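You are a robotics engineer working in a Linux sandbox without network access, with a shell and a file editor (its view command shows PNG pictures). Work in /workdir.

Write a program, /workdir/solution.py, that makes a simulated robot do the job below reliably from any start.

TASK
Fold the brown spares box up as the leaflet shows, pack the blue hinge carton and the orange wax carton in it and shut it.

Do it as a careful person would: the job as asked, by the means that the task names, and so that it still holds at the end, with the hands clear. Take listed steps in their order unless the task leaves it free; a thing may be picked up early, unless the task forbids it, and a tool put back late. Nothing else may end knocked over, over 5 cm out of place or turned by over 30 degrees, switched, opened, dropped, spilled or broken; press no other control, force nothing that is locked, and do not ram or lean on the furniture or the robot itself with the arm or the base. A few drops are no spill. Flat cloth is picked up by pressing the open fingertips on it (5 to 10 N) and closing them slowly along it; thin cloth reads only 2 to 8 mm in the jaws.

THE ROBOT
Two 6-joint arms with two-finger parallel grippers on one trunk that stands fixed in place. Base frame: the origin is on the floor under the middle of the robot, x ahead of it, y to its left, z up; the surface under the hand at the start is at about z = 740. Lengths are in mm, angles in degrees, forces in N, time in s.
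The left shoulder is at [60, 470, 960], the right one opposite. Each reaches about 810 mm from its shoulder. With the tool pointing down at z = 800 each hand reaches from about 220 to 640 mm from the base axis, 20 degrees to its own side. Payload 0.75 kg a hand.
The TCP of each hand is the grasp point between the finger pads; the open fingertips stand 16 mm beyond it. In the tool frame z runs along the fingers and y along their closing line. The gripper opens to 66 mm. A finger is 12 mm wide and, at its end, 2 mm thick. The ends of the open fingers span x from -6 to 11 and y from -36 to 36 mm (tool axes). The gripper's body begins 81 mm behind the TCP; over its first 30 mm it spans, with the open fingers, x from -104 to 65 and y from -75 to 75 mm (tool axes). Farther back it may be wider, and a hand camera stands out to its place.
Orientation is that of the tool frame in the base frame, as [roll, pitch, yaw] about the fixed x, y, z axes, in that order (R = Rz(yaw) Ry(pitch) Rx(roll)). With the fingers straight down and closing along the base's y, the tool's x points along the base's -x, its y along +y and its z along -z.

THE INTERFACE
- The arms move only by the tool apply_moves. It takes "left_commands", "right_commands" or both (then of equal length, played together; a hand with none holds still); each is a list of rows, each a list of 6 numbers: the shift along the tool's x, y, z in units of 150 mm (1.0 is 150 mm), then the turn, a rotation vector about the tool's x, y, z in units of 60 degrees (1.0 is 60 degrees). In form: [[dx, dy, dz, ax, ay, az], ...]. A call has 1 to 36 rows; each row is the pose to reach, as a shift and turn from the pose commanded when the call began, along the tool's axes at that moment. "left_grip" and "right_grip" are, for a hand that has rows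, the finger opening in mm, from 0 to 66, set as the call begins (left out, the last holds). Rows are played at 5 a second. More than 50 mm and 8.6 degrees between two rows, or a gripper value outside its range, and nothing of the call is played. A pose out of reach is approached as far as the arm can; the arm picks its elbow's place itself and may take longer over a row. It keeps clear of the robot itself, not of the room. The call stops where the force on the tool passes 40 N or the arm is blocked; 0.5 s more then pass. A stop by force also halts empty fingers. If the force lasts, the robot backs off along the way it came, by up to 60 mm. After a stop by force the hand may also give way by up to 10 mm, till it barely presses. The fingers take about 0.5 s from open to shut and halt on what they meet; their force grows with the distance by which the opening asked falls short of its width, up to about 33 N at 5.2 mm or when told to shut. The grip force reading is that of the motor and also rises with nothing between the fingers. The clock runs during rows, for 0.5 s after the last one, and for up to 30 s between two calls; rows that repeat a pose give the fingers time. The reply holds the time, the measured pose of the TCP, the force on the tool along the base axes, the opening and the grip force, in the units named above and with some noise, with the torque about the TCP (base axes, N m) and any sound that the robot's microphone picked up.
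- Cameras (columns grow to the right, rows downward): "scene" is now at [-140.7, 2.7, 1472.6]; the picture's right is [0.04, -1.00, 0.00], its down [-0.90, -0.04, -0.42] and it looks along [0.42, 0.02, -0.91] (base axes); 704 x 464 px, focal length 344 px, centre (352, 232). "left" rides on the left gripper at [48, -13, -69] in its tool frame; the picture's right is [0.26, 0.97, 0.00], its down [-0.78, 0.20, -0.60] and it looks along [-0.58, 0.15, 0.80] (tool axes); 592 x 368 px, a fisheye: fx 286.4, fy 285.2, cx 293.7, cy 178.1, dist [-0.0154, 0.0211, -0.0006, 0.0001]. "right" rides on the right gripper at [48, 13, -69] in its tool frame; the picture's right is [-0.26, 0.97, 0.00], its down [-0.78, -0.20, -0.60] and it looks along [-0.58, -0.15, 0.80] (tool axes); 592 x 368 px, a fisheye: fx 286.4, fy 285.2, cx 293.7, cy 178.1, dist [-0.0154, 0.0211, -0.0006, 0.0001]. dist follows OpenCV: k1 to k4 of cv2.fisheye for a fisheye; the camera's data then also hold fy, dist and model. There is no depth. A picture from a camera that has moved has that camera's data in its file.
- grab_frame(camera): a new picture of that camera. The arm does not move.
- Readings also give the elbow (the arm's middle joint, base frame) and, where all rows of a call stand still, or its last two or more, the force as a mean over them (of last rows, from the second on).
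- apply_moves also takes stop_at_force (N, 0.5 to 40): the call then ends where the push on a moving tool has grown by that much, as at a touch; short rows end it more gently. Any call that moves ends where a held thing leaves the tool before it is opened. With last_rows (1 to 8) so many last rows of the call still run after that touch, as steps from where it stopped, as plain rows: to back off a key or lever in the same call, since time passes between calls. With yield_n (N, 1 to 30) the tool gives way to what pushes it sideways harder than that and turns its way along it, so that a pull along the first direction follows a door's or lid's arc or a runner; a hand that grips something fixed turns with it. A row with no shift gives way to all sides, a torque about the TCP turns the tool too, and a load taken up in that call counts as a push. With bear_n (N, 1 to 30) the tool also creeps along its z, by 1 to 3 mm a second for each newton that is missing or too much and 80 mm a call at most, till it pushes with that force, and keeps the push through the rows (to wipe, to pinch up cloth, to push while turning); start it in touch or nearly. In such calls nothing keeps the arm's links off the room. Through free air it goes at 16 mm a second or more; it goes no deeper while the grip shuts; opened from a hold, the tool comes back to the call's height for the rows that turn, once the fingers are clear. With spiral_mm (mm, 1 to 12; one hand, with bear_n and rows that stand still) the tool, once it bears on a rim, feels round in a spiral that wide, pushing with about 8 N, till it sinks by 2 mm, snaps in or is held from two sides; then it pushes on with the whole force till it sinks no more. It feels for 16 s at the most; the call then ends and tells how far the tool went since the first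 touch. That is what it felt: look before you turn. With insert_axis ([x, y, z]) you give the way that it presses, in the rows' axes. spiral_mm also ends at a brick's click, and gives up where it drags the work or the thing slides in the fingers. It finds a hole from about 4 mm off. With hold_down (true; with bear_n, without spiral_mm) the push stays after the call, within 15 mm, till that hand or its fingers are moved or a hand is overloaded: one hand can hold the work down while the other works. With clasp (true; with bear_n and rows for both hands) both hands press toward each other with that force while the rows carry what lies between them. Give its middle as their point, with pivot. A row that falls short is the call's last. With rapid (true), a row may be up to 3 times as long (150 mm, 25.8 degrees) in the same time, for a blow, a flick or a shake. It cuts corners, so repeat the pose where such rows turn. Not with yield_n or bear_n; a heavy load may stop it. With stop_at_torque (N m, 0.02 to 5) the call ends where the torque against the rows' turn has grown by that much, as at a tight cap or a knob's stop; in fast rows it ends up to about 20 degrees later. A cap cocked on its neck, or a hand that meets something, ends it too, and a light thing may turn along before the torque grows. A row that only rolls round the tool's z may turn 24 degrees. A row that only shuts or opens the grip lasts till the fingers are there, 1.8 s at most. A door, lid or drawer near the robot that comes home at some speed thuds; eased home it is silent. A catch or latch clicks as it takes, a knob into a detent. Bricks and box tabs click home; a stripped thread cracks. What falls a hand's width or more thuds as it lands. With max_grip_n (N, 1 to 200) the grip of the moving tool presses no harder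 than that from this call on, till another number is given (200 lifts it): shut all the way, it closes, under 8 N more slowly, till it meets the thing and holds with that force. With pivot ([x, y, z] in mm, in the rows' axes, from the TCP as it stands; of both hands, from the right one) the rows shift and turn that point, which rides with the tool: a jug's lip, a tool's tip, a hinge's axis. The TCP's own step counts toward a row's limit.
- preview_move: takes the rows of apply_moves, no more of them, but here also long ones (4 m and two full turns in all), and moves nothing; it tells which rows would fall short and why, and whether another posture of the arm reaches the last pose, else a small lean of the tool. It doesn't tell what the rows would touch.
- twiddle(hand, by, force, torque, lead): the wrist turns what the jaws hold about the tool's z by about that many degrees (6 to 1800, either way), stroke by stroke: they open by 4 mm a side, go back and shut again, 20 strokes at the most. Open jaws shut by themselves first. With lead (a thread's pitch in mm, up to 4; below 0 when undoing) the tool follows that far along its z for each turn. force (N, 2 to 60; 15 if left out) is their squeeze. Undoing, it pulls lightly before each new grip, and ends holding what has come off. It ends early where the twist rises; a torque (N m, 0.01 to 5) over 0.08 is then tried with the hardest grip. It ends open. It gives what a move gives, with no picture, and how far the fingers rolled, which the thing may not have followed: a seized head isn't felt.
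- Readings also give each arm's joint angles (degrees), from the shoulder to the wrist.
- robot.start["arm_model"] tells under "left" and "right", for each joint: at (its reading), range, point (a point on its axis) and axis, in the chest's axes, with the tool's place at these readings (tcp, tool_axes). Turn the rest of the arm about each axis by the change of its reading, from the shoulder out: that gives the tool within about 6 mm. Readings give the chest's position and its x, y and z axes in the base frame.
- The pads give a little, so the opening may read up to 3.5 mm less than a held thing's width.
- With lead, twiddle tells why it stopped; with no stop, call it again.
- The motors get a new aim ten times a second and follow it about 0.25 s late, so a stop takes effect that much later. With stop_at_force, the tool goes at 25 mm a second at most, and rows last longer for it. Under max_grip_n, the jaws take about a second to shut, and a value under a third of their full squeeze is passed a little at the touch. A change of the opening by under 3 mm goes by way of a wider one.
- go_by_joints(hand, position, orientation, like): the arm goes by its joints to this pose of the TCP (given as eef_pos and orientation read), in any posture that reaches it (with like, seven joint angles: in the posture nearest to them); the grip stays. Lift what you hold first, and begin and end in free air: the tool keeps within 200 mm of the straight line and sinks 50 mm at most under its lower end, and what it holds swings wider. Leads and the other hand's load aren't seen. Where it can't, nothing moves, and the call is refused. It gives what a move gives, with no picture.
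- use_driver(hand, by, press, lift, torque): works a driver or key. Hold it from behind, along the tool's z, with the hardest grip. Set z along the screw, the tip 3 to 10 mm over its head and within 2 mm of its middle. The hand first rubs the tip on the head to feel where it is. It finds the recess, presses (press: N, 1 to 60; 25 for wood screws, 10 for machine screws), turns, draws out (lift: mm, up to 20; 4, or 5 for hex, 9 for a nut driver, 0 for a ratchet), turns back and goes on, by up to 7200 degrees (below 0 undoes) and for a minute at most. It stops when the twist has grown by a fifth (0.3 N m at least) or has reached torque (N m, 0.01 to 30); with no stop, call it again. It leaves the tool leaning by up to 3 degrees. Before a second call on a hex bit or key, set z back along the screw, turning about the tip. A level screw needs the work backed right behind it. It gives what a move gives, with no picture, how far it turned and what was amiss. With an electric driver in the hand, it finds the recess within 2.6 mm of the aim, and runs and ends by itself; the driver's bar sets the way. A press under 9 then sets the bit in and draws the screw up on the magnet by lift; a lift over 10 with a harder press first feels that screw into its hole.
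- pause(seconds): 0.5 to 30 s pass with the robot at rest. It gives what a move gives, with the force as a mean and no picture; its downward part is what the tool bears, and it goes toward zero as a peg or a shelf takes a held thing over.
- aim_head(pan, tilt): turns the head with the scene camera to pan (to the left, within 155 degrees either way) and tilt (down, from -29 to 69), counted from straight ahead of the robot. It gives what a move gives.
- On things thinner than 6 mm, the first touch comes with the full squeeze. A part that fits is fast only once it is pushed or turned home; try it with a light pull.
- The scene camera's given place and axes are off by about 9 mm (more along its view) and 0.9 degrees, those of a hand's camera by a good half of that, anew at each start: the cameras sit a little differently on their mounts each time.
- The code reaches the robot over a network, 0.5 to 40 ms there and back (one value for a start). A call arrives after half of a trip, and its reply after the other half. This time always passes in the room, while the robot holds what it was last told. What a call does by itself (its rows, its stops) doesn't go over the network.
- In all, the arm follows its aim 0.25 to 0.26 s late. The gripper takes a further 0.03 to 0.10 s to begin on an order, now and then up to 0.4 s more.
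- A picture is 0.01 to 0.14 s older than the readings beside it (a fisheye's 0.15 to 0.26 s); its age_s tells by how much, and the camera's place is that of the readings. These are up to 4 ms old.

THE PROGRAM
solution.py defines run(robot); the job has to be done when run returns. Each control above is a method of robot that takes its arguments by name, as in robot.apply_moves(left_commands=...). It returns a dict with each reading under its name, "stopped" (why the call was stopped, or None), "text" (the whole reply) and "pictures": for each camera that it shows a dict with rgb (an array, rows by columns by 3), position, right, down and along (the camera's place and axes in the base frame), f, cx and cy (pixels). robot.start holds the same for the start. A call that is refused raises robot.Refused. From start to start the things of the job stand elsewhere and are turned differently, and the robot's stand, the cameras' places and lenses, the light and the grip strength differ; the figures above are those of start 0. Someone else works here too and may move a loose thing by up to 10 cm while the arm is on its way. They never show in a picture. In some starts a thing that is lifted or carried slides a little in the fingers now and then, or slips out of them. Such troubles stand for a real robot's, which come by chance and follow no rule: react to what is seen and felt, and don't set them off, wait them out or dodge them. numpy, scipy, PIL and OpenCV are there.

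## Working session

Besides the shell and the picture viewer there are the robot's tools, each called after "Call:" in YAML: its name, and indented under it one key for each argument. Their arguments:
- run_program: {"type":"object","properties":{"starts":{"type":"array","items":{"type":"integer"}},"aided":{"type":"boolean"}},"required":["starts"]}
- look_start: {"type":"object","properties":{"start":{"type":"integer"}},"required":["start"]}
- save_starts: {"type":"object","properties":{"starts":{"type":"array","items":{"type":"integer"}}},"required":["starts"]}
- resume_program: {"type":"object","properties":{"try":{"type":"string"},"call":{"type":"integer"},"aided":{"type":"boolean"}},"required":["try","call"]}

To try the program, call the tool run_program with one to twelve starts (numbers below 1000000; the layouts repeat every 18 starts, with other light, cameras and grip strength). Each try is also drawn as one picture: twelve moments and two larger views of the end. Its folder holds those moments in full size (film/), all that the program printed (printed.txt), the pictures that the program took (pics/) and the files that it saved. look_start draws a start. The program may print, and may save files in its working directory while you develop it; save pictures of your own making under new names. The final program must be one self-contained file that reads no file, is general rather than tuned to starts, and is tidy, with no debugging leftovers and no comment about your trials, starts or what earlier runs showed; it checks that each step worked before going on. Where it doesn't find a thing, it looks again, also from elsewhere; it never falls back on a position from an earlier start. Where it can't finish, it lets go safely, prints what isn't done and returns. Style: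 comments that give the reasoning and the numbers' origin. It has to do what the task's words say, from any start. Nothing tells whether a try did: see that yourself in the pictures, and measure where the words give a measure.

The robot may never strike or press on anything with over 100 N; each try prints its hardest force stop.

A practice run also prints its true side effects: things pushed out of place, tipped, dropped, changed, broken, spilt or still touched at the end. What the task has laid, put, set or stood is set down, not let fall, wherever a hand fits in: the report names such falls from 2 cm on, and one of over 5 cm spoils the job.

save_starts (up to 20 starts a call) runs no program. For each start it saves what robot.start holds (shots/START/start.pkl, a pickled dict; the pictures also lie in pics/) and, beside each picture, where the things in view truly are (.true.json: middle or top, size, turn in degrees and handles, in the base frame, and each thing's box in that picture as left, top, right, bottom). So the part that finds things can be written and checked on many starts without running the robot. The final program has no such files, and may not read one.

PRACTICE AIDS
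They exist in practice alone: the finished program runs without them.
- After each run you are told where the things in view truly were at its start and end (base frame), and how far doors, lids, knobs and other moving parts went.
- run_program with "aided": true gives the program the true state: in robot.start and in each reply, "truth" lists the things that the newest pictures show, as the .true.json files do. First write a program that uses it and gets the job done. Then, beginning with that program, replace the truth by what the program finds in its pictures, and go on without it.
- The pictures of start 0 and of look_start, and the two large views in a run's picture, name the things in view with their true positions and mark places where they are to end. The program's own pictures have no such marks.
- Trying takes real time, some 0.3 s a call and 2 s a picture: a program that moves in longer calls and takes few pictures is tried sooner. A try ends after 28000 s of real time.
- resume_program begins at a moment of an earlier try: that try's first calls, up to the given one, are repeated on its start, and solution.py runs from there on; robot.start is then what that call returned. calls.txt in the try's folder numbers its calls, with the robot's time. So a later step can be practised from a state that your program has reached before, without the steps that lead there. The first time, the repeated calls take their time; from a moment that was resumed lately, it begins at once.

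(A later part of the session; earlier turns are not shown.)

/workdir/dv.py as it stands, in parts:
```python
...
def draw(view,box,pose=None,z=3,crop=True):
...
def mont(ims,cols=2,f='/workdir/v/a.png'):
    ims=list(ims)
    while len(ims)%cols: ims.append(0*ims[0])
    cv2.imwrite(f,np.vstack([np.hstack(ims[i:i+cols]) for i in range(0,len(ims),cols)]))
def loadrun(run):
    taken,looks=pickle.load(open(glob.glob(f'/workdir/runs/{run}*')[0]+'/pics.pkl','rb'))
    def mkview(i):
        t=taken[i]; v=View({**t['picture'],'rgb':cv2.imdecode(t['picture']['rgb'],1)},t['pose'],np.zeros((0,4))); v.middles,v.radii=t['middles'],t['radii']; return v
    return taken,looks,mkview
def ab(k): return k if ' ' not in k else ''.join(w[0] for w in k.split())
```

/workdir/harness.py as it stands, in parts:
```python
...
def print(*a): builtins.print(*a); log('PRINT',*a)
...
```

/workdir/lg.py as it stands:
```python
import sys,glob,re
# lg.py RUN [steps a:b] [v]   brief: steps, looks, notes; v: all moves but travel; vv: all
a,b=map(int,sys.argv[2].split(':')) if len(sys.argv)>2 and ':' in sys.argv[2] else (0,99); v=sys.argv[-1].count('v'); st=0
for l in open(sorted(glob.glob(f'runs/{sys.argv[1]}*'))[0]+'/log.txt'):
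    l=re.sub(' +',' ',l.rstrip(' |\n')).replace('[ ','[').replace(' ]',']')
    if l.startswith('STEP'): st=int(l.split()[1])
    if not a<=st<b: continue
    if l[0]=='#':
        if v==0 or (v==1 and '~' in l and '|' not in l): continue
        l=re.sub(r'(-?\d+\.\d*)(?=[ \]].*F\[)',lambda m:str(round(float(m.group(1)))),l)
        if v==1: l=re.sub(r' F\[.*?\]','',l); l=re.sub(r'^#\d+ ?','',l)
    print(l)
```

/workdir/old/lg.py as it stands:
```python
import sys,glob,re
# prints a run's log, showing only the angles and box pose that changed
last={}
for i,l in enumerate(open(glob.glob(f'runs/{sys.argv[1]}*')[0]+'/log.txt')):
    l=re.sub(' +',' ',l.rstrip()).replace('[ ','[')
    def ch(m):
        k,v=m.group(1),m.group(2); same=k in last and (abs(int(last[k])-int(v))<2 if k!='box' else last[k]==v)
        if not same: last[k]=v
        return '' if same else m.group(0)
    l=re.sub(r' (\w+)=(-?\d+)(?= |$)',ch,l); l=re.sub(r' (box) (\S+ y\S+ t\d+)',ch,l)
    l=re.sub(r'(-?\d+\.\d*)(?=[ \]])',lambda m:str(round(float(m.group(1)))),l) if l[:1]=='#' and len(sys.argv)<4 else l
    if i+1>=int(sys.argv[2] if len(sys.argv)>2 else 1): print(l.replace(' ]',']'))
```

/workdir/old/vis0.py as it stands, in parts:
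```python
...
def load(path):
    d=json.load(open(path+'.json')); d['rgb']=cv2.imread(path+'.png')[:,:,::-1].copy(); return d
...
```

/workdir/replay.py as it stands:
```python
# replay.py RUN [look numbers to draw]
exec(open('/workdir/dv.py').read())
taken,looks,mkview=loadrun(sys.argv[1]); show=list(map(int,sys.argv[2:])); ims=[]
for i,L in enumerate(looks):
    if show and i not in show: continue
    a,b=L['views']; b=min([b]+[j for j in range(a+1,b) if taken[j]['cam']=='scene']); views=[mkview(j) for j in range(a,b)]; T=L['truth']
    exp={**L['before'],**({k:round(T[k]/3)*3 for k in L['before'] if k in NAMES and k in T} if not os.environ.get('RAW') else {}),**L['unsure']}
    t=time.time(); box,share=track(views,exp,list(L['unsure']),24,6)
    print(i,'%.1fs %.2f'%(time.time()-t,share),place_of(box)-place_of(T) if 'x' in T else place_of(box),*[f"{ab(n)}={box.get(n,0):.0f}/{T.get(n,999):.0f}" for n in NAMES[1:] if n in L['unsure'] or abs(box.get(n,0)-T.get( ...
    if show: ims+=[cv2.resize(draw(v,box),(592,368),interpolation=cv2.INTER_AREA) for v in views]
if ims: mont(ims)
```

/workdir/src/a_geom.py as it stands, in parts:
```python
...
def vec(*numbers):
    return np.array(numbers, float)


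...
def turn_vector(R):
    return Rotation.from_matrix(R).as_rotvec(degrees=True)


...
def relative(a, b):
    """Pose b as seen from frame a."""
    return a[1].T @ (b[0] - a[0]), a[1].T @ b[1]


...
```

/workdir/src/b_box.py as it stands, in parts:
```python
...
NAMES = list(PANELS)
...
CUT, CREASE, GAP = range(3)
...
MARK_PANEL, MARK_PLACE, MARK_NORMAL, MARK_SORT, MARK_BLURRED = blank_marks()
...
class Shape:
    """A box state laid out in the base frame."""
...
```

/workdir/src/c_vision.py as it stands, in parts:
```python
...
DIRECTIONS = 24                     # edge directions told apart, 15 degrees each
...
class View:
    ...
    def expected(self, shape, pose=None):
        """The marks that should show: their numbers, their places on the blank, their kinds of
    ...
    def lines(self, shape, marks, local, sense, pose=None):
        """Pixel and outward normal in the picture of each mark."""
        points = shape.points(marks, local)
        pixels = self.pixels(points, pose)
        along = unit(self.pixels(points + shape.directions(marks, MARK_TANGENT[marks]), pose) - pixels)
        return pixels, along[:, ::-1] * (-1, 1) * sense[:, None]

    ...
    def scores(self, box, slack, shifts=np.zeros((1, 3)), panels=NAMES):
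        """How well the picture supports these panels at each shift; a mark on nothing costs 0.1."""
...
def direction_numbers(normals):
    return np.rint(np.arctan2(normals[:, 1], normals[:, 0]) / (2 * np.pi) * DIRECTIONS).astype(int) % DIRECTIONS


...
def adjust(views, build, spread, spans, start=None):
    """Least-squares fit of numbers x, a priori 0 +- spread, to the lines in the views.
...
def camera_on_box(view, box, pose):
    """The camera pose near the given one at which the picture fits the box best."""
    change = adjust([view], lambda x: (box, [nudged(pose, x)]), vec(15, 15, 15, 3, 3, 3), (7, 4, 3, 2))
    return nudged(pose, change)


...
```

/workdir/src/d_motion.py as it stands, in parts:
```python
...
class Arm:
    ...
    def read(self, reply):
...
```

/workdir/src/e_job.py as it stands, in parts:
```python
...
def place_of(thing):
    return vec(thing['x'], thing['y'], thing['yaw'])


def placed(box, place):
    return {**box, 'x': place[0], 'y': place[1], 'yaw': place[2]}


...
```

Call:
run_program:
  starts: [1,2]
  aided: true

```text
start 1: the program ran to its end; ended at 886 s after 466 calls; force stops 0; side effects: none; picture: runs/060_start1/film.png
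truly, at the start (base frame, mm): brown spares box middle [342.0, 55.0, 741.0], turned -52.0 degrees; blue hinge carton middle [361.0, 361.0, 749.0], turned -173.0 degrees; brown spares box inside top [345.0, 58.0, 743.0], turned -52.0 degrees; orange wax carton middle [458.0, -244.0, 749.0], turned -54.0 degrees; brown spares box left lid wing middle [422.0, 271.0, 741.0], turned to 0.0 degrees (shut 90.0, open 0.0); brown spares box tuck flap middle [568.0, 232.0, 741.0], turned to -0.0 degrees (shut 90.0, open 0.0); brown spares box right front ear middle [348.0, -111.0, 741.0], turned to -0.0 degrees (shut 90.0, open 0.0); brown spares box lid middle [495.0, 175.0, 741.0], turned to -0.0 degrees (shut 90.0, open 0.0); brown spares box left back ear middle [335.0, 221.0, 741.0], turned to 0.0 degrees (shut 90.0, open 0.0); brown spares box right outer wall middle [428.0, -55.0, 741.0], turned to 0.0 degrees (shut 90.0, open 0.0); brown spares box right wall top middle [449.0, -83.0, 741.0], turned to 0.0 degrees (shut 90.0, open 0.0); brown spares box front wall middle [265.0, -5.0, 741.0], turned to 0.0 degrees (shut 90.0, open 0.0); brown spares box right inner wall middle [470.0, -110.0, 741.0], turned to 0.0 degrees (shut 90.0, open 0.0); brown spares box back wall middle [419.0, 115.0, 741.0], turned to -0.0 degrees (shut 90.0, open 0.0); brown spares box right back ear middle [501.0, 8.0, 741.0], turned to 0.0 degrees (shut 90.0, open 0.0); brown spares box right lid wing middle [570.0, 81.0, 741.0], turned to 0.0 degrees (shut 90.0, open 0.0)
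truly, at the end (base frame, mm): brown spares box left wall top middle [356.0, 111.0, 805.0], turned to 80.6 degrees (shut 90.0, open 0.0); brown spares box right wall top middle [355.0, -99.0, 805.0], turned to 81.3 degrees (shut 90.0, open 0.0); brown spares box left outer wall middle [356.0, 115.0, 773.0], turned to 89.6 degrees (shut 90.0, open 0.0); brown spares box left inner wall middle [356.0, 107.0, 775.0], turned to 98.7 degrees (shut 90.0, open 0.0); brown spares box right outer wall middle [355.0, -102.0, 773.0], turned to 89.6 degrees (shut 90.0, open 0.0); brown spares box right inner wall middle [355.0, -95.0, 775.0], turned to 98.0 degrees (shut 90.0, open 0.0); brown spares box right back ear middle [449.0, -109.0, 772.0], turned to -71.0 degrees (shut 90.0, open 0.0); brown spares box lid middle [356.0, 6.0, 802.0], turned to 91.2 degrees (shut 90.0, open 0.0); brown spares box front wall middle [289.0, 6.0, 773.0], turned to 89.5 degrees (shut 90.0, open 0.0)
truly, parts that move: brown spares box left lid wing turns from 90 (shut) to 0 (open) degrees: 0 at the start, 0 to 163.2 on the way, 89.1 at the end; brown spares box tuck flap turns from 90 (shut) to 0 (open) degrees: -0 at the start, -0 to 132 on the way, 88.4 at the end; brown spares box right front ear turns from 90 (shut) to 0 (open) degrees: -0 at the start, -48.3 to 148 on the way, 89.6 at the end; brown spares box lid turns from 90 (shut) to 0 (open) degrees: -0 at the start, -13.2 to 91.2 on the way, 91.2 at the end; brown spares box left back ear turns from 90 (shut) to 0 (open) degrees: 0 at the start, -76.9 to 145 on the way, 89.6 at the end; brown spares box right outer wall turns from 90 (shut) to 0 (open) degrees: 0 at the start, -2.1 to 90.3 on the way, 89.6 at the end; brown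 spares box right wall top turns from 90 (shut) to 0 (open) degrees: 0 at the start, -0.8 to 81.3 on the way, 81.3 at the end; brown spares box front wall turns from 90 (shut) to 0 (open) degrees: 0 at the start, -0.7 to 152 on the way, 89.5 at the end
DONE

start 2: the program ran to its end; ended at 977 s after 525 calls; force stops 2, the hardest at 40 N; side effects: none; picture: runs/060_start2/film.png
truly, at the start (base frame, mm): brown spares box middle [301.0, -116.0, 741.0], turned -73.0 degrees; blue hinge carton middle [240.0, 282.0, 749.0], turned -167.0 degrees; brown spares box inside top [305.0, -115.0, 743.0], turned -73.0 degrees; orange wax carton middle [247.0, -415.0, 749.0], turned 42.0 degrees; brown spares box left back ear middle [354.0, 41.0, 741.0], turned to 0.0 degrees (shut 90.0, open 0.0); brown spares box left outer wall middle [260.0, 18.0, 741.0], turned to 0.0 degrees (shut 90.0, open 0.0); brown spares box left lid wing middle [453.0, 57.0, 741.0], turned to 0.0 degrees (shut 90.0, open 0.0); brown spares box left wall top middle [249.0, 51.0, 741.0], turned to 0.0 degrees (shut 90.0, open 0.0); brown spares box right inner wall middle [363.0, -316.0, 741.0], turned to 0.0 degrees (shut 90.0, open 0.0); brown spares box right wall top middle [353.0, -283.0, 741.0], turned to 0.0 degrees (shut 90.0, open 0.0); brown spares box left inner wall middle [239.0, 84.0, 741.0], turned to 0.0 degrees (shut 90.0, open 0.0); brown spares box back wall middle [395.0, -87.0, 741.0], turned to -0.0 degrees (shut 90.0, open 0.0); brown spares box right outer wall middle [342.0, -250.0, 741.0], turned to 0.0 degrees (shut 90.0, open 0.0); brown spares box right back ear middle [433.0, -216.0, 741.0], turned to 0.0 degrees (shut 90.0, open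 0.0); brown spares box lid middle [487.0, -58.0, 741.0], turned to -0.0 degrees (shut 90.0, open 0.0); brown spares box left front ear middle [169.0, -16.0, 741.0], turned to -0.0 degrees (shut 90.0, open 0.0)
truly, at the end (base frame, mm): brown spares box right wall top middle [353.0, -172.0, 805.0], turned to 82.1 degrees (shut 90.0, open 0.0); brown spares box right outer wall middle [354.0, -175.0, 773.0], turned to 89.6 degrees (shut 90.0, open 0.0); brown spares box right lid wing middle [352.0, -164.0, 779.0], turned to 89.1 degrees (shut 90.0, open 0.0); brown spares box right inner wall middle [353.0, -168.0, 774.0], turned to 97.2 degrees (shut 90.0, open 0.0); brown spares box lid middle [339.0, -67.0, 802.0], turned to 90.8 degrees (shut 90.0, open 0.0); brown spares box front wall middle [273.0, -76.0, 773.0], turned to 89.2 degrees (shut 90.0, open 0.0); brown spares box tuck flap middle [276.0, -76.0, 772.0], turned to 89.3 degrees (shut 90.0, open 0.0); brown spares box left wall top middle [325.0, 37.0, 805.0], turned to 81.2 degrees (shut 90.0, open 0.0); brown spares box left outer wall middle [325.0, 40.0, 773.0], turned to 89.6 degrees (shut 90.0, open 0.0); brown spares box left inner wall middle [326.0, 33.0, 775.0], turned to 98.0 degrees (shut 90.0, open 0.0); brown spares box left lid wing middle [326.0, 29.0, 779.0], turned to 89.1 degrees (shut 90.0, open 0.0)
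truly, parts that move: brown spares box left back ear turns from 90 (shut) to 0 (open) degrees: 0 at the start, -78.8 to 146.3 on the way, 89.6 at the end; brown spares box left outer wall turns from 90 (shut) to 0 (open) degrees: 0 at the start, -0.3 to 90.4 on the way, 89.6 at the end; brown spares box left lid wing turns from 90 (shut) to 0 (open) degrees: 0 at the start, 0 to 162.6 on the way, 89.1 at the end; brown spares box left wall top turns from 90 (shut) to 0 (open) degrees: 0 at the start, -1 to 81.2 on the way, 81.2 at the end; brown spares box right inner wall turns from 90 (shut) to 0 (open) degrees: 0 at the start, 0 to 109.3 on the way, 97.2 at the end; brown spares box right wall top turns from 90 (shut) to 0 (open) degrees: 0 at the start, -0.8 to 82.1 on the way, 82.1 at the end; brown spares box left inner wall turns from 90 (shut) to 0 (open) degrees: 0 at the start, 0 to 110.4 on the way, 98 at the end; brown spares box back wall turns from 90 (shut) to 0 (open) degrees: -0 at the start, -0.6 to 162.4 on the way, 91.2 at the end
Trying to pack the blue hinge carton: the blue hinge carton does not lie well in the box
Trying to shut the lid: the lid fold stands at only 13 degrees
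DONE
```

```bash
cd /workdir; python3 lg.py 060_start1 | grep -v "^STEP\|CARTON" | cut -c1-120 | head -34;  python3 lg.py 060_start1 7:10 v | grep -E "fold_back:3|fold_ears" | cut -c1-130
```

```text
BYJ 39 right travel
BYJ 46 right travel
CAL [340. 55.2 37.7] [341.7 55. 38.] [-6.7 -1.5 19. -0.9 0.1 0.7]
 [-0.7 -0.4 0.6 3. -0.4 -0.1 0.1 2.3 -0.3 0.9 -2.8 -7.7 -0.7 0.6 0.5]
 [-0.5 -0.1 -0.2 1.3 1.7 -2.4 0.2 -2.4 -0.8 -5.3 -2. -4.5 0.2 0.2 0.1]
LOOK0 #96 [340. 54.9 37.7] err [-1.7 -0. -0.4]
LOOK1 #104 [339.3 55.7 37.7] err [-2. 0.3 0.] lbe=10/8
LOOK2 #112 [312.7 24.8 11.3] err [-2. -0.1 -0.2]
LOOK3 #116 [313.2 24.5 11.3] err [-1.7 -0.3 -0.2]
LOOK4 #124 [313.7 23.2 11.5] err [-1.2 0.1 -0.3] rbe=14/11
LOOK5 #135 [314.9 24.1 19.1] err [-1.7 0.1 -0.2] back=22/22 rbe=15/13
LOOK6 #140 [314.4 23.7 19.] err [-2. -0.3 -0.2]
LOOK7 #148 [314.4 23.7 19.1] err [-2. -0.3 -0.1] rfe=11/8
LOOK8 #159 [350.3 19.7 14.4] err [-1.3 -0.7 -0.2] front=22/22 rfe=3/12
LOOK9 #174 [366. 24. 19.2] err [-1. 0. -0.2] front=87/90 lfe=-27/-24 rfe=-5/-24
LOOK10 #200 [362.7 28.5 19.3] err [-1.2 -1.3 -0.4] back=94/94 lid=0/-0 lbe=-38/-44 rfe=-5/-24 rbe=-4/-44 rw=0/-0
LOOK11 #205 [362. 28.9 19.2] err [-2.1 -0.8 -0.6] lbe=-38/-44 rfe=-5/-24 rbe=-4/-44
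LOOK12 #212 [423.9 -0.4 1.] err [-2.7 -2.8 -0.3] lfe=-22/-24 lbe=-41/-44 rfe=-5/-24 rbe=-4/-44
LOOK13 #228 [426.7 -1.3 0.1] err [-1.9 -2.7 -0.2] lfe=73/83 lbe=77/80 rfe=-5/-24 rbe=-4/-44
LOOK14 #235 [425.5 0.5 0.] err [-3.1 -1.2 -0.4] lfe=73/83 rfe=-5/-24 rbe=-4/-44
LOOK15 #241 [425.6 0. -0.2] err [-2.8 -1.6 -0.5] lfe=73/83 rfe=-2/-24 rbe=-4/-44
LOOK16 #257 [426.4 0.7 -0.2] err [-2.4 -1.5 -0.7] lfe=73/83 rfe=78/82 rbe=94/-43
LOOK17 #261 [425.3 1. 0.3] err [-3.5 -1.2 -0.2] lfe=73/83 rbe=94/-43
LOOK18 #274 [427.9 2.2 0.1] err [-1.7 -0.8 -0.8] lfe=73/83 rfe=78/87 rbe=94/-44 ro=46/46 ri=14/13
NOTE 281 heard click, click
LOOK19 #287 [427.9 2.1 0.5] err [-1.9 -1.7 -0.5] front=86/91 lfe=73/83 rbe=90/-53 ro=91/90
LOOK20 #294 [428.2 2.2 0.8] err [-1.8 -0.9 -0.2] lfe=73/83 rbe=90/-54
LOOK21 #301 [427.4 0.9 0.7] err [-2.8 -2.1 -0.3] lfe=73/83 rbe=90/-55
LOOK22 #314 [429. -0.7 -0.4] err [-2.6 -1.7 -0.2] lfe=73/87 lo=45/46 li=13/13 rbe=90/-63
NOTE 321 heard click, click
LOOK23 #327 [427.5 -0.2 0.3] err [-2.9 -2.4 -0.5] lo=96/90 rbe=90/-64
LOOK24 #341 [428.3 1.7 0.1] err [-3.1 -1.3 -0.7] rbe=90/-64
LOOK25 #345 [428.3 1.5 0.2] err [-3.1 -1.5 -0.6] rbe=90/-64
LOOK26 #367 [428.4 2. -0.2] err [-3. -1. -1.] rbe=90/-64
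~fold_back:32 L[16 50 87] e[-2 0 -1] w0.0 | lid=11 lbe=-10 back=141 rbe=-11
fold_back:33 L[17 49 45] e[-1 -1 2] w0.0 | y=28
fold_back:34 L[10 49 33] e[3 -1 8] w0 R[-55 -124 69] e[1 -5 -5] w2.7 | lid=-0 lbe=-44 back=154 rbe=-44 rw=-13
fold_back:37 L[17 50 104] e[0 0 1] w0.0 | y=30 lbe=-60 front=86 rbe=-60
fold_back:39 R[56 -121 140] e[-1 -1 -2] w2.2 | lbe=-44 rbe=-44 rw=-0
fold_ears:24 L[120 133 23] e[6 6 2] w0.0 | back=86
fold_ears:26 L[18 117 29] e[-1 -1 0] w0.0 | lbe=81
fold_ears:26 L[36 67 29] e[0 0 0] w0.0 | lbe=144
fold_ears:28 L[25 150 78] e[0 1 -1] w0.0 | lbe=80 back=85
fold_ears:24 L[-105 141 21] e[-1 0 0] w0.0
fold_ears:26 L[-19 117 30] e[0 -1 1] w0.0 | x=429 yaw=0 lfe=82
fold_ears:26 L[-37 67 29] e[-2 0 0] w0.0 | lfe=150
fold_ears:28 L[-24 150 79] e[1 1 0] w0.0 | lfe=83
fold_ears:24 R[90 -151 21] e[-1 0 0] w0.0
fold_ears:26 R[16 -114 29] e[-4 4 0] w0.0
fold_ears:26 R[36 -68 29] e[0 0 0] w0.0
fold_ears:28 R[25 -151 79] e[1 -1 0] w0.0
fold_ears:24 R[-91 -153 22] e[-1 -1 0] w0.0 | rfe=-11
fold_ears:26 R[-20 -118 28] e[-1 0 0] w0.0 | rfe=80
fold_ears:26 R[-38 -67 28] e[-3 1 -1] w0.0 | rfe=148
fold_ears:28 R[-23 -149 79] e[2 1 0] w0.0 | rfe=82
```

```bash
cd /workdir && RAW=1 python3 replay.py 060_start1 15 16
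```

```text
15 1.9s 0.69 [-2.8 -1.6 -0.5] lfe=73/83 rfe=-2/-24 rbe=-4/-44
16 1.4s 0.73 [-2.4 -1.5 -0.7] lfe=73/83 rfe=78/82 rbe=94/-43
```

View /workdir/v/a.png

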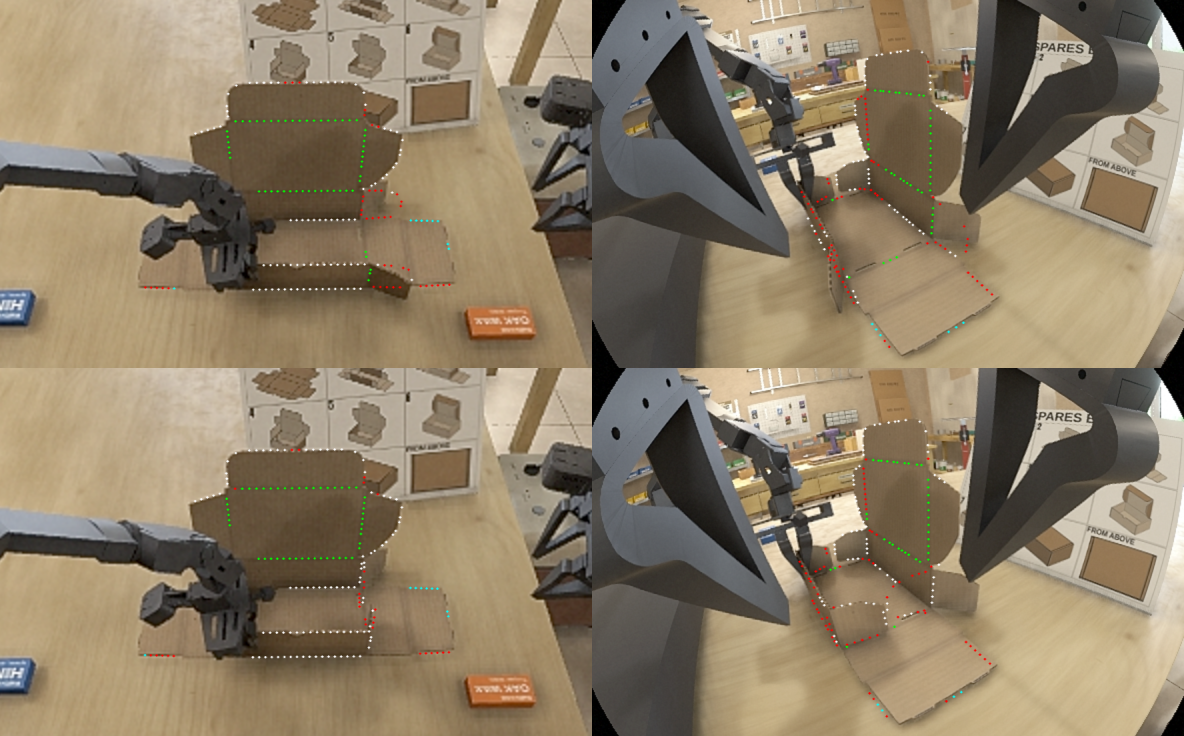

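```bash
cd /workdir && cat > t.py <<'E'
exec(open('dv.py').read())
taken,looks,mk=loadrun('060_start1')
for li,name in ((15,'right front ear'),(15,'right back ear'),(16,'right back ear')):
    L=looks[li]; views=[mk(j) for j in range(*L['views'])]; A=np.arange(-54,100,6)
    print(name,A)
    for v in views: s=np.array([v.scores({**L['after'],name:a},1)[0] for a in A]); print(np.round(s-np.median(s)).astype(int))
L=looks[15]; views=[mk(j) for j in range(*L['views'])]; b={**L['after'],'right front ear':-24,'right back ear':-44}
print({k:round(v,1) for k,v in L['after'].items()},L['truth'])
for v in views: p,R=relative(v.pose,camera_on_box(v,b,v.pose)); print(p,turn_vector(R))
mont([cv2.resize(draw(v,b),(592,368),interpolation=cv2.INTER_AREA) for v in views])
E
python3 t.py
```

```text
right front ear [-54 -48 -42 -36 -30 -24 -18 -12  -6   0   6  12  18  24  30  36  42  48  54  60  66  72  78  84  90  96]
[ 2  1  2  2  2  2  3  3  1  2  1 -1 -1 -1 -1 -1 -1 -1 -2 -1  0  1  0  0 -1 -1]
[-3 -2 -1  0  0  1  2 -2  3  5  3 -1 -1  0  0  0  0  1  1  0  1  0  0  1  0 -1]
right back ear [-54 -48 -42 -36 -30 -24 -18 -12  -6   0   6  12  18  24  30  36  42  48  54  60  66  72  78  84  90  96]
[ 0  0  0  1  1  1  1  1  0  1  1  0 -1  0  0 -1 -1 -1 -1 -2 -2 -2 -1  1  3  3]
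[ 2  2  2  2  2  2  2  2  2  2  2 -1 -1 -1  0 -1  1  0 -1 -1 -1 -1 -2 -2 -3 -3]
right back ear [-54 -48 -42 -36 -30 -24 -18 -12  -6   0   6  12  18  24  30  36  42  48  54  60  66  72  78  84  90  96]
[ 0  0  0  1  1  1  1  0  1  0  0  0  0  0  0 -1 -1 -2 -2 -3 -3 -2  0  2  2  3]
[ 3  3  3  3  3  3  3  3  2  2  2  0  0 -1  0  0  1 -1 -2 -2 -1 -1 -2  0  0  0]
{'x': np.float64(425.6), 'y': np.float64(0.0), 'yaw': np.float64(-0.2), 'left back ear': np.float64(77.5), 'right back ear': np.float64(-4.0), 'back': np.float64(82.9), 'right front ear': np.float64(-2.3), 'front': np.float64(87.1), 'left front ear': np.float64(73.3), 'lid': np.float64(1.9), 'right wing': np.float64(0.4)} {'x': np.float64(428.4), 'y': np.float64(1.6), 'yaw': 0.3096311326022753, 'tilt': 0, 'left wing': -0.0, 'flap': -0.0, 'right front ear': -24.4, 'lid': -0.2, 'left back ear': 80.1, 'right outer': 0.0, 'right top': 0.9, 'front': 90.0, 'right inner': 0.7, 'back': 84.5, 'right back ear': -43.5, 'right wing': -0.3, 'left top': -0.6, 'left inner': 0.5, 'left outer': 0.2, 'left front ear': 83.4}
[ 0.4  8.1 -3.7] [ 0.5 -0.  -0.1]
[ 1.1 -5.3 -1.3] [-0.7  0.   0.3]
```

View /workdir/v/a.png

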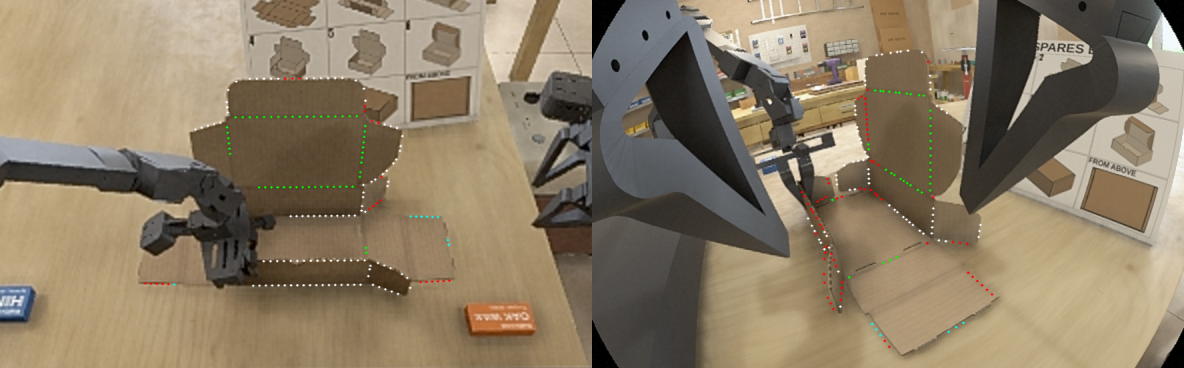

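```bash
cd /workdir && cat > t2.py <<'E'
exec(open('dv.py').read())
def feats(v,box,pose):
    sh=Shape(box); marks,local,kind,sense=v.expected(sh,pose); px,n=v.lines(sh,marks,local,sense,pose)
    off=np.arange(-4,4.1,.5); pr=px[:,None]+off[:,None]*n[:,None]; d=direction_numbers(n); M=v.maps.reshape(-1,*v.rgb.shape[:2])
    P=[map_coordinates(M,[(kind*DIRECTIONS+(d+k)%DIRECTIONS)[:,None]+0*off,pr[...,1],pr[...,0]],order=1) for k in (0,-2,2)]
    return MARK_PANEL[marks],MARK_SORT[marks],kind,np.array(P,np.float16)
out=[]
for run in sys.argv[2:]:
    taken,looks,mk=loadrun(run)
    for li,L in enumerate(looks):
        T=L['truth']
        if not L['unsure'] or len(L['unsure'])>6: continue
        a,b=L['views']; b=min([b]+[j for j in range(a+1,b) if taken[j]['cam']=='scene']); views=[mk(j) for j in range(a,b)]
        box={**L['after'],**{k:T[k] for k in NAMES if k in T}}
        def build(x): return placed(box,place_of(box)+x[:3]),[v.pose for v in views]
        box=build(adjust(views,build,vec(3,3,3),(3,2)))[0]
        for name in L['unsure']:
            if name not in T: continue
            A=np.arange(-54 if 'ear' in name else -12,125,3.); A=A+(T[name]-A[np.abs(A-T[name]).argmin()])*(name in('back','lid'))
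            out.append((run,li,name,T[name],A,[[feats(v,{**box,name:t},v.pose) for v in views] for t in A]))
pickle.dump(out,open(sys.argv[1],'wb'))
E
(python3 t2.py /tmp/f1.pkl 055 059 060_start1 & python3 t2.py /tmp/f2.pkl 054 060_start2; wait)
cat > t3.py <<'E'
exec(open('dv.py').read())
D=pickle.load(open('/tmp/f1.pkl','rb'))+pickle.load(open('/tmp/f2.pkl','rb')); off=np.arange(-4,4.1,.5)
def sup(P,kind,sig,ori,unit_,side):
    P=P.astype(np.float32); c=P[0]; 
    peak=c[:,4:-4]-side*np.maximum(c[:,:-8],c[:,8:])*1.0
    peak=np.minimum(peak,(c-ori*np.maximum(P[1],P[2]))[:,4:-4])
    return (np.clip(peak/unit_,0,1)*np.exp(-(off[4:-4]/sig)**2/2)).max(1)
def ev(sig,ori,unit_,side,cost,show=False):
    M=[]
    for run,li,name,t,A,F in D:
        k=NAMES.index(name); S=np.array([sum(((sup(P,kind,sig,ori,unit_,side)-cost)*~((pan==k)&(srt==CREASE))).sum() for pan,srt,kind,P in f) for f in F])
        m=S[abs(A-t)<=7].max()-S[abs(A-t)>15].max(); M.append(m)
        if show and (m<1.5 or abs(A[S.argmax()]-t)>7): print(run[-1],li,ab(name),round(t),round(A[S.argmax()]),round(m,1),end=' | ')
    M=np.array(M); print((sig,ori,unit_,side,cost),len(M),(M<0).sum(),np.percentile(M,[5,15,50]))
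for a in [(1.2,0,1,0,.4),(1.2,0,.5,1,.25),(1.2,1,.5,1,.2),(1.2,1,.25,1,.25),(1.2,1,.25,1,.15),(2,1,.25,1,.25),(1.2,.7,.5,.7,.3),(1.2,1,.12,1,.35),(2,1,.4,1,.2)]: ev(*a)
ev(1.2,1,.25,1,.25,True)
E
time python3 t3.py
```

```text
(1.2, 0, 1, 0, 0.4) 143 19 [-4.4  0.4  5.6]
(1.2, 0, 0.5, 1, 0.25) 143 10 [-1.1  3.2 13.1]
(1.2, 1, 0.5, 1, 0.2) 143 6 [ 0.1  4.  16. ]
(1.2, 1, 0.25, 1, 0.25) 143 9 [-0.7  3.9 15.3]
(1.2, 1, 0.25, 1, 0.15) 143 12 [-1.8  3.2 15. ]
(2, 1, 0.25, 1, 0.25) 143 11 [-0.9  3.  14.6]
(1.2, 0.7, 0.5, 0.7, 0.3) 143 10 [-1.2  3.2 13.6]
(1.2, 1, 0.12, 1, 0.35) 143 8 [-0.3  3.4 14.4]
(2, 1, 0.4, 1, 0.2) 143 10 [-1.   3.2 15.5]
5 0 lbe -38 -36 1.1 | 5 3 lfe 82 75 2.5 | 5 6 rfe 81 -3 -2.0 | 9 10 rw 86 21 -0.8 | 9 15 lw 89 69 -1.0 | 9 15 rw 89 24 -2.0 | 1 10 lbe -44 -39 0.2 | 1 13 lfe 83 75 4.6 | 1 31 rw 85 21 -1.5 | 1 36 lw 89 51 -2.5 | 1 36 rw 89 78 0.0 | 2 7 lbe -45 84 -0.2 | 2 34 lw 86 -3 -4.5 | 2 37 lw 89 90 0.0 | 2 37 rw 89 75 -1.7 | (1.2, 1, 0.25, 1, 0.25) 143 9 [-0.7  3.9 15.3]
real	0m7.246s
user	0m7.339s
sys	0m0.112s
```

```bash
cd /workdir && wc src/* && ls
```

```text
  153   838  5581 src/a_geom.py
  129   819  6046 src/b_box.py
  284  2161 16367 src/c_vision.py
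  209  1440 11515 src/d_motion.py
  786  5187 42635 src/e_job.py
    8    34   278 src/z_run.py
 1569 10479 82422 total
calib.pkl
dv.py
harness.py
kin.py
lg.py
mk.py
mock.py
model.py
mont.py
old
pics
replay.py
rp.py
runs
shots
solution.py
src
start0
t.py
t2.py
t3.py
v
```

```bash
cd /workdir && cat src/a_geom.py src/b_box.py
```

```text
from functools import partial
from itertools import product

import cv2
import numpy as np
from scipy.ndimage import map_coordinates
from scipy.optimize import least_squares, minimize
from scipy.spatial.transform import Rotation

# ----------------------------------------------------------------------------- geometry

TABLE = 740.0                       # height of the work surface, from the task sheet
SIDE = {'left': 1, 'right': -1}
OTHER = {'left': 'right', 'right': 'left'}


def vec(*numbers):
    return np.array(numbers, float)


X, Y, UP = np.eye(3)


def sin(degrees):
    return np.sin(np.radians(degrees))


def cos(degrees):
    return np.cos(np.radians(degrees))


def unit(v):
    return v / (np.linalg.norm(v, axis=-1, keepdims=True) + 1e-12)


def turn(rotation_vector):
    """Rotation matrix of a rotation vector in degrees."""
    return cv2.Rodrigues(np.radians(rotation_vector))[0]


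def turn_vector(R):
    return Rotation.from_matrix(R).as_rotvec(degrees=True)


def rot(axis, degrees):
    return turn(unit(axis) * degrees)


def compose(a, b):
    """Poses are (position, rotation matrix); this is pose b, given in frame a."""
    return a[0] + a[1] @ b[0], a[1] @ b[1]


def relative(a, b):
    """Pose b as seen from frame a."""
    return a[1].T @ (b[0] - a[0]), a[1].T @ b[1]


def nudged(pose, change):
    """The pose shifted and turned by six numbers along its own axes."""
    return compose(pose, (change[:3], turn(change[3:6])))


def between(a, b, t):
    return a[0] + (b[0] - a[0]) * t, a[1] @ turn(turn_vector(a[1].T @ b[1]) * t)


def steps_needed(a, b, mm, degrees):
    shift, R = relative(a, b)
    return int(max(np.linalg.norm(shift) / mm, np.linalg.norm(turn_vector(R)) / degrees) - 1e-6) + 1


def arc(start, end, step=12):
    """Angles from just after start up to end, at most step apart."""
    return np.linspace(start, end, int(abs(end - start) / step) + 2)[1:]


class Trouble(Exception):
    """A step did not work out."""


# ----------------------------------------------------------------------------- arm kinematics
# Link lengths are those of robot.start['arm_model']. The robot lists seven joint angles, of
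# which the third never moves; the six others are used here.

TOOL_AXES = np.array([[0, 0, 1.], [0, 1, 0], [-1, 0, 0]])     # tool axes with a straight wrist
UPPER_ARM, FOREARM, HAND = vec(60, 0, 300), 300., 199.8


def shoulder(hand):
    return vec(60, 470 * SIDE[hand], 960)


def chain(hand, q):
    """The tool's pose, and the axis of each joint with a point on it."""
    s = SIDE[hand]
    base = rot(UP, -s * q[0])
    upper = base @ rot(Y, q[1])
    fore = upper @ rot(Y, q[2] - 90)
    rolled = fore @ rot(X, -s * q[3])
    bent = rolled @ rot(Y, q[4])
    elbow = shoulder(hand) + upper @ UPPER_ARM
    wrist = elbow + fore[:, 0] * FOREARM
    pose = wrist + bent[:, 0] * HAND, bent @ rot(X, -s * q[5]) @ TOOL_AXES
    axes = [-s * UP, base[:, 1], base[:, 1], -s * fore[:, 0], rolled[:, 1], -s * bent[:, 0]]
    return pose, np.array(axes), np.array([shoulder(hand)] * 2 + [elbow] + [wrist] * 3)


def tool_pose(hand, q):
    return chain(hand, q)[0]


def joints_for(hand, pose, near=None):
    """Elbow-up joint angles; of the two wrist postures the one nearest to near, if given."""
    s = SIDE[hand]
    wrist = pose[0] - HAND * pose[1][:, 2] - shoulder(hand)
    d, a, b = np.linalg.norm(wrist), np.linalg.norm(UPPER_ARM), FOREARM
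    if d >= a + b:
        raise Trouble(f'the {hand} hand cannot reach {pose[0].round()}')
    yaw, rise = np.degrees([np.arctan2(wrist[1], wrist[0]), np.arcsin(wrist[2] / d)])
    upper = rise + np.degrees(np.arccos((a * a + d * d - b * b) / (2 * a * d)))
    fore = rise - np.degrees(np.arccos((b * b + d * d - a * a) / (2 * b * d)))
    lean = 90 - upper - np.degrees(np.arctan2(UPPER_ARM[0], UPPER_ARM[2]))
    M = (rot(UP, yaw) @ rot(Y, -fore)).T @ pose[1] @ TOOL_AXES.T
    roll, bend, spin = np.degrees([np.arctan2(M[1, 0], -M[2, 0]), np.arccos(np.clip(M[0, 0], -1, 1)),
                                   np.arctan2(M[0, 1], M[0, 2])])
    q = vec(-s * yaw, lean, 90 - fore - lean, -s * roll, bend, -s * spin)
    flipped = (q * vec(1, 1, 1, 1, -1, 1) + vec(180, 180, 180, 0, 180, 0)) % 360 - 180
    return q if near is None or np.abs(q - near).sum() < np.abs(flipped - near).sum() else flipped


def weight_torques(hand, q):
    """Torque of the arm's weight on each joint in N m, with rough masses for its three links."""
    pose, axes, points = chain(hand, q)
    links = [(0.8, points[1] + 0.7 * (points[2] - points[1]), 2),
             (0.85, points[2] + 0.6 * (points[3] - points[2]), 3),
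             (0.9, points[3] + 0.45 * (pose[0] - points[3]), 5)]
    levers = sum(kg * (middle - points) * (np.arange(6) < carried_by)[:, None] for kg, middle, carried_by in links)
    return 0.00981 * (levers[:, 0] * axes[:, 1] - levers[:, 1] * axes[:, 0])


def arm_spheres(hand, q, opening):
    """Spheres (x, y, z, radius) that cover the arm, to tell what it hides in a picture."""
    (p, R), _, points = chain(hand, q)
    fingers = [(2, k * (opening / 2 + 0.27 * d), 16 - d, 9 + 0.32 * d) for k in (1, -1) for d in (0, 12, 26, 42, 60, 80)]
    body = [(0, -50, -96, 42), (0, 0, -96, 42), (0, 50, -96, 42), (50, -13 * SIDE[hand], -85, 30),
            (-88, 0, -125, 47), (0, 0, -150, 50), (0, 0, -200, 50)]
    spheres = [(*(p + R @ part[:3]), part[3]) for part in fingers + body]
    for a, b in ((points[1], points[2]), (points[2], points[3])):
        spheres += [(*middle, 45) for middle in np.linspace(a, b, 7)]
    return np.array(spheres)


# ----------------------------------------------------------------------------- the box
# Box frame: origin on the table under the middle of the box floor, u (= x) toward the lid,
# v (= y) to the left. A panel is its parent and its outline on the flat blank, as measured in
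# the hand cameras' pictures; the line from the last corner to the first is its crease.
# A box state is a dict of x, y, yaw and each panel's fold angle (0 flat, 90 as in the shut box).

CARD = 3.0                          # thickness of the board


def mirrored(half):
    return half + [(u, -v) for u, v in half[::-1]]


def blank_panels():
    panels = {'floor': (None, mirrored([(-66.5, 108.3), (66.5, 108.3)])),
              'front': ('floor', mirrored([(-66.5, 105), (-129, 105)])),
              'back': ('floor', mirrored([(66.5, 105), (129.4, 105)])),
              'lid': ('back', mirrored([(129.4, 97.2), (259.3, 97.2)])),
              'flap': ('lid', mirrored([(259.3, 93.7), (292, 93.7), (309, 87), (316.5, 70)]))}
    ear = [(69.3, 105), (70, 164), (74, 168), (111, 168), (124, 143), (127, 105)]
    wing = [(130.5, 97.2), (135, 111), (148, 126.5), (168, 142), (190, 151.7), (234, 151.7), (252, 97.2)]
    for side, s in SIDE.items():
        for name, parent, outline in (
                ('front ear', 'front', [(-1.6 - u, v) for u, v in ear]),
                ('back ear', 'back', ear),
                ('outer', 'floor', [(-68, 108.3), (-68, 171.3), (66.5, 171.3), (66.5, 108.3)]),
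                ('top', f'{side} outer', [(-64.7, 171.3), (-64.7, 178.1), (63, 178.1), (63, 171.3)]),
                ('inner', f'{side} top', [(-64.7, 178.1), (-61.7, 239.7), (60, 239.7), (63, 178.1)]),
                ('wing', 'lid', wing)):
            panels[f'{side} {name}'] = parent, [(u, v * s) for u, v in outline]
    return {name: (parent, np.array([(u, v, CARD / 2) for u, v in outline]))
            for name, (parent, outline) in panels.items()}


PANELS = blank_panels()
NAMES = list(PANELS)


def outward_normals(outline):
    """Normals in the card's plane; number i belongs to the edge from corner i - 1 to corner i."""
    normals = unit(np.cross(outline - np.roll(outline, 1, 0), UP))
    return normals * np.sign(((outline - outline.mean(0)) * normals).sum(1))[:, None]


NORMALS = {name: outward_normals(outline) for name, (_, outline) in PANELS.items()}
FOLD_AXES = {name: np.cross(UP, normals[0]) for name, normals in NORMALS.items()}


def box_frame(box):
    return vec(box['x'], box['y'], TABLE), rot(UP, box['yaw'])


def panel_poses(folds, floor=(np.zeros(3), np.eye(3))):
    """For each panel the pose that takes a point of the flat blank to its folded place."""
    poses = {'floor': floor}
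    for name in NAMES[1:]:
        parent, outline = PANELS[name]
        R = turn(FOLD_AXES[name] * folds.get(name, 0))
        poses[name] = compose(poses[parent], (outline[0] - R @ outline[0], R))
    return poses


def on_panel(folds, name, u, v, inward=0):
    """Box-frame place of the blank's point (u, v), inward mm off the middle of the board."""
    p, R = panel_poses(folds)[name]
    return p + R @ vec(u, v, CARD / 2 + inward)


def depth_in(name, points):
    """How far points of the flat blank lie inside a panel's (convex) outline."""
    return ((PANELS[name][1] * NORMALS[name]).sum(1) - points @ NORMALS[name].T).min(-1)


CUT, CREASE, GAP = range(3)


def blank_marks():
    """Points about 10 mm apart on all that shows as a line: panel, place, normal, sort, and whether
    a slit, slot, tab or second crease right beside it blurs it while it lies flat."""
    marks = []
    for number, (name, (parent, outline)) in enumerate(PANELS.items()):
        for i, normal in enumerate(NORMALS[name]):
            count = int(np.linalg.norm(outline[i] - outline[i - 1]) / 10)
            for point in np.linspace(outline[i - 1], outline[i], count + 2)[1:-1]:
                joined, slit = (any(depth_in(other, point + gap * normal) > 0 for other in NAMES) for gap in (1, 8))
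                by_tab = 14 < abs(point[0]) < 54
                if i == 0 and parent:
                    marks.append((number, point, normal, CREASE, by_tab or abs(point[1]) > 170))
                elif not joined:
                    marks.append((number, point, normal, CUT, by_tab or slit))
                    if 'ear' in name and abs(point[0]) < 73:        # the slit beside the outer wall
                        marks.append((number, point + 1.5 * normal, normal, GAP, False))
    # The four slots for the inner walls' tabs.
    marks += [(0, vec(k * u, s * 101.9, CARD / 2), Y, GAP, False)
              for u in (26, 31, 37, 42) for k in (1, -1) for s in (1, -1)]
    return [np.array(column) for column in zip(*marks)]


MARK_PANEL, MARK_PLACE, MARK_NORMAL, MARK_SORT, MARK_BLURRED = blank_marks()
MARK_TANGENT = np.cross(UP, MARK_NORMAL)


class Shape:
    """A box state laid out in the base frame."""

    def __init__(self, box):
        poses = panel_poses(box, box_frame(box)).values()
        self.shifts, self.turns = (np.array(part) for part in zip(*poses))
        self.folds = np.array([box.get(name, 0) for name in NAMES])

    def directions(self, marks, local):
        return np.einsum('nij,nj->ni', self.turns[MARK_PANEL[marks]], local)

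    def points(self, marks, local):
        return self.directions(marks, local) + self.shifts[MARK_PANEL[marks]]

    def hides(self, eye, points):
        """Whether a panel lies between the eye and each point; where panels meet, the doubt is for the point."""
        hidden = np.zeros(len(points), bool)
        for name, shift, R in zip(NAMES, self.shifts, self.turns):
            local = (points - shift) @ R
            ray = (eye - shift) @ R - local
            t = (CARD / 2 - local[:, 2]) / (ray[:, 2] + 1e-9)
            margin = np.where(t * np.linalg.norm(ray, axis=1) > 7, -2, 4)
            hidden |= ((0 < t) & (t < 1) & (np.abs(local[:, 2] - CARD / 2) > 0.55 * CARD)
                       & (depth_in(name, local + t[:, None] * ray) > margin))
        return hidden
```

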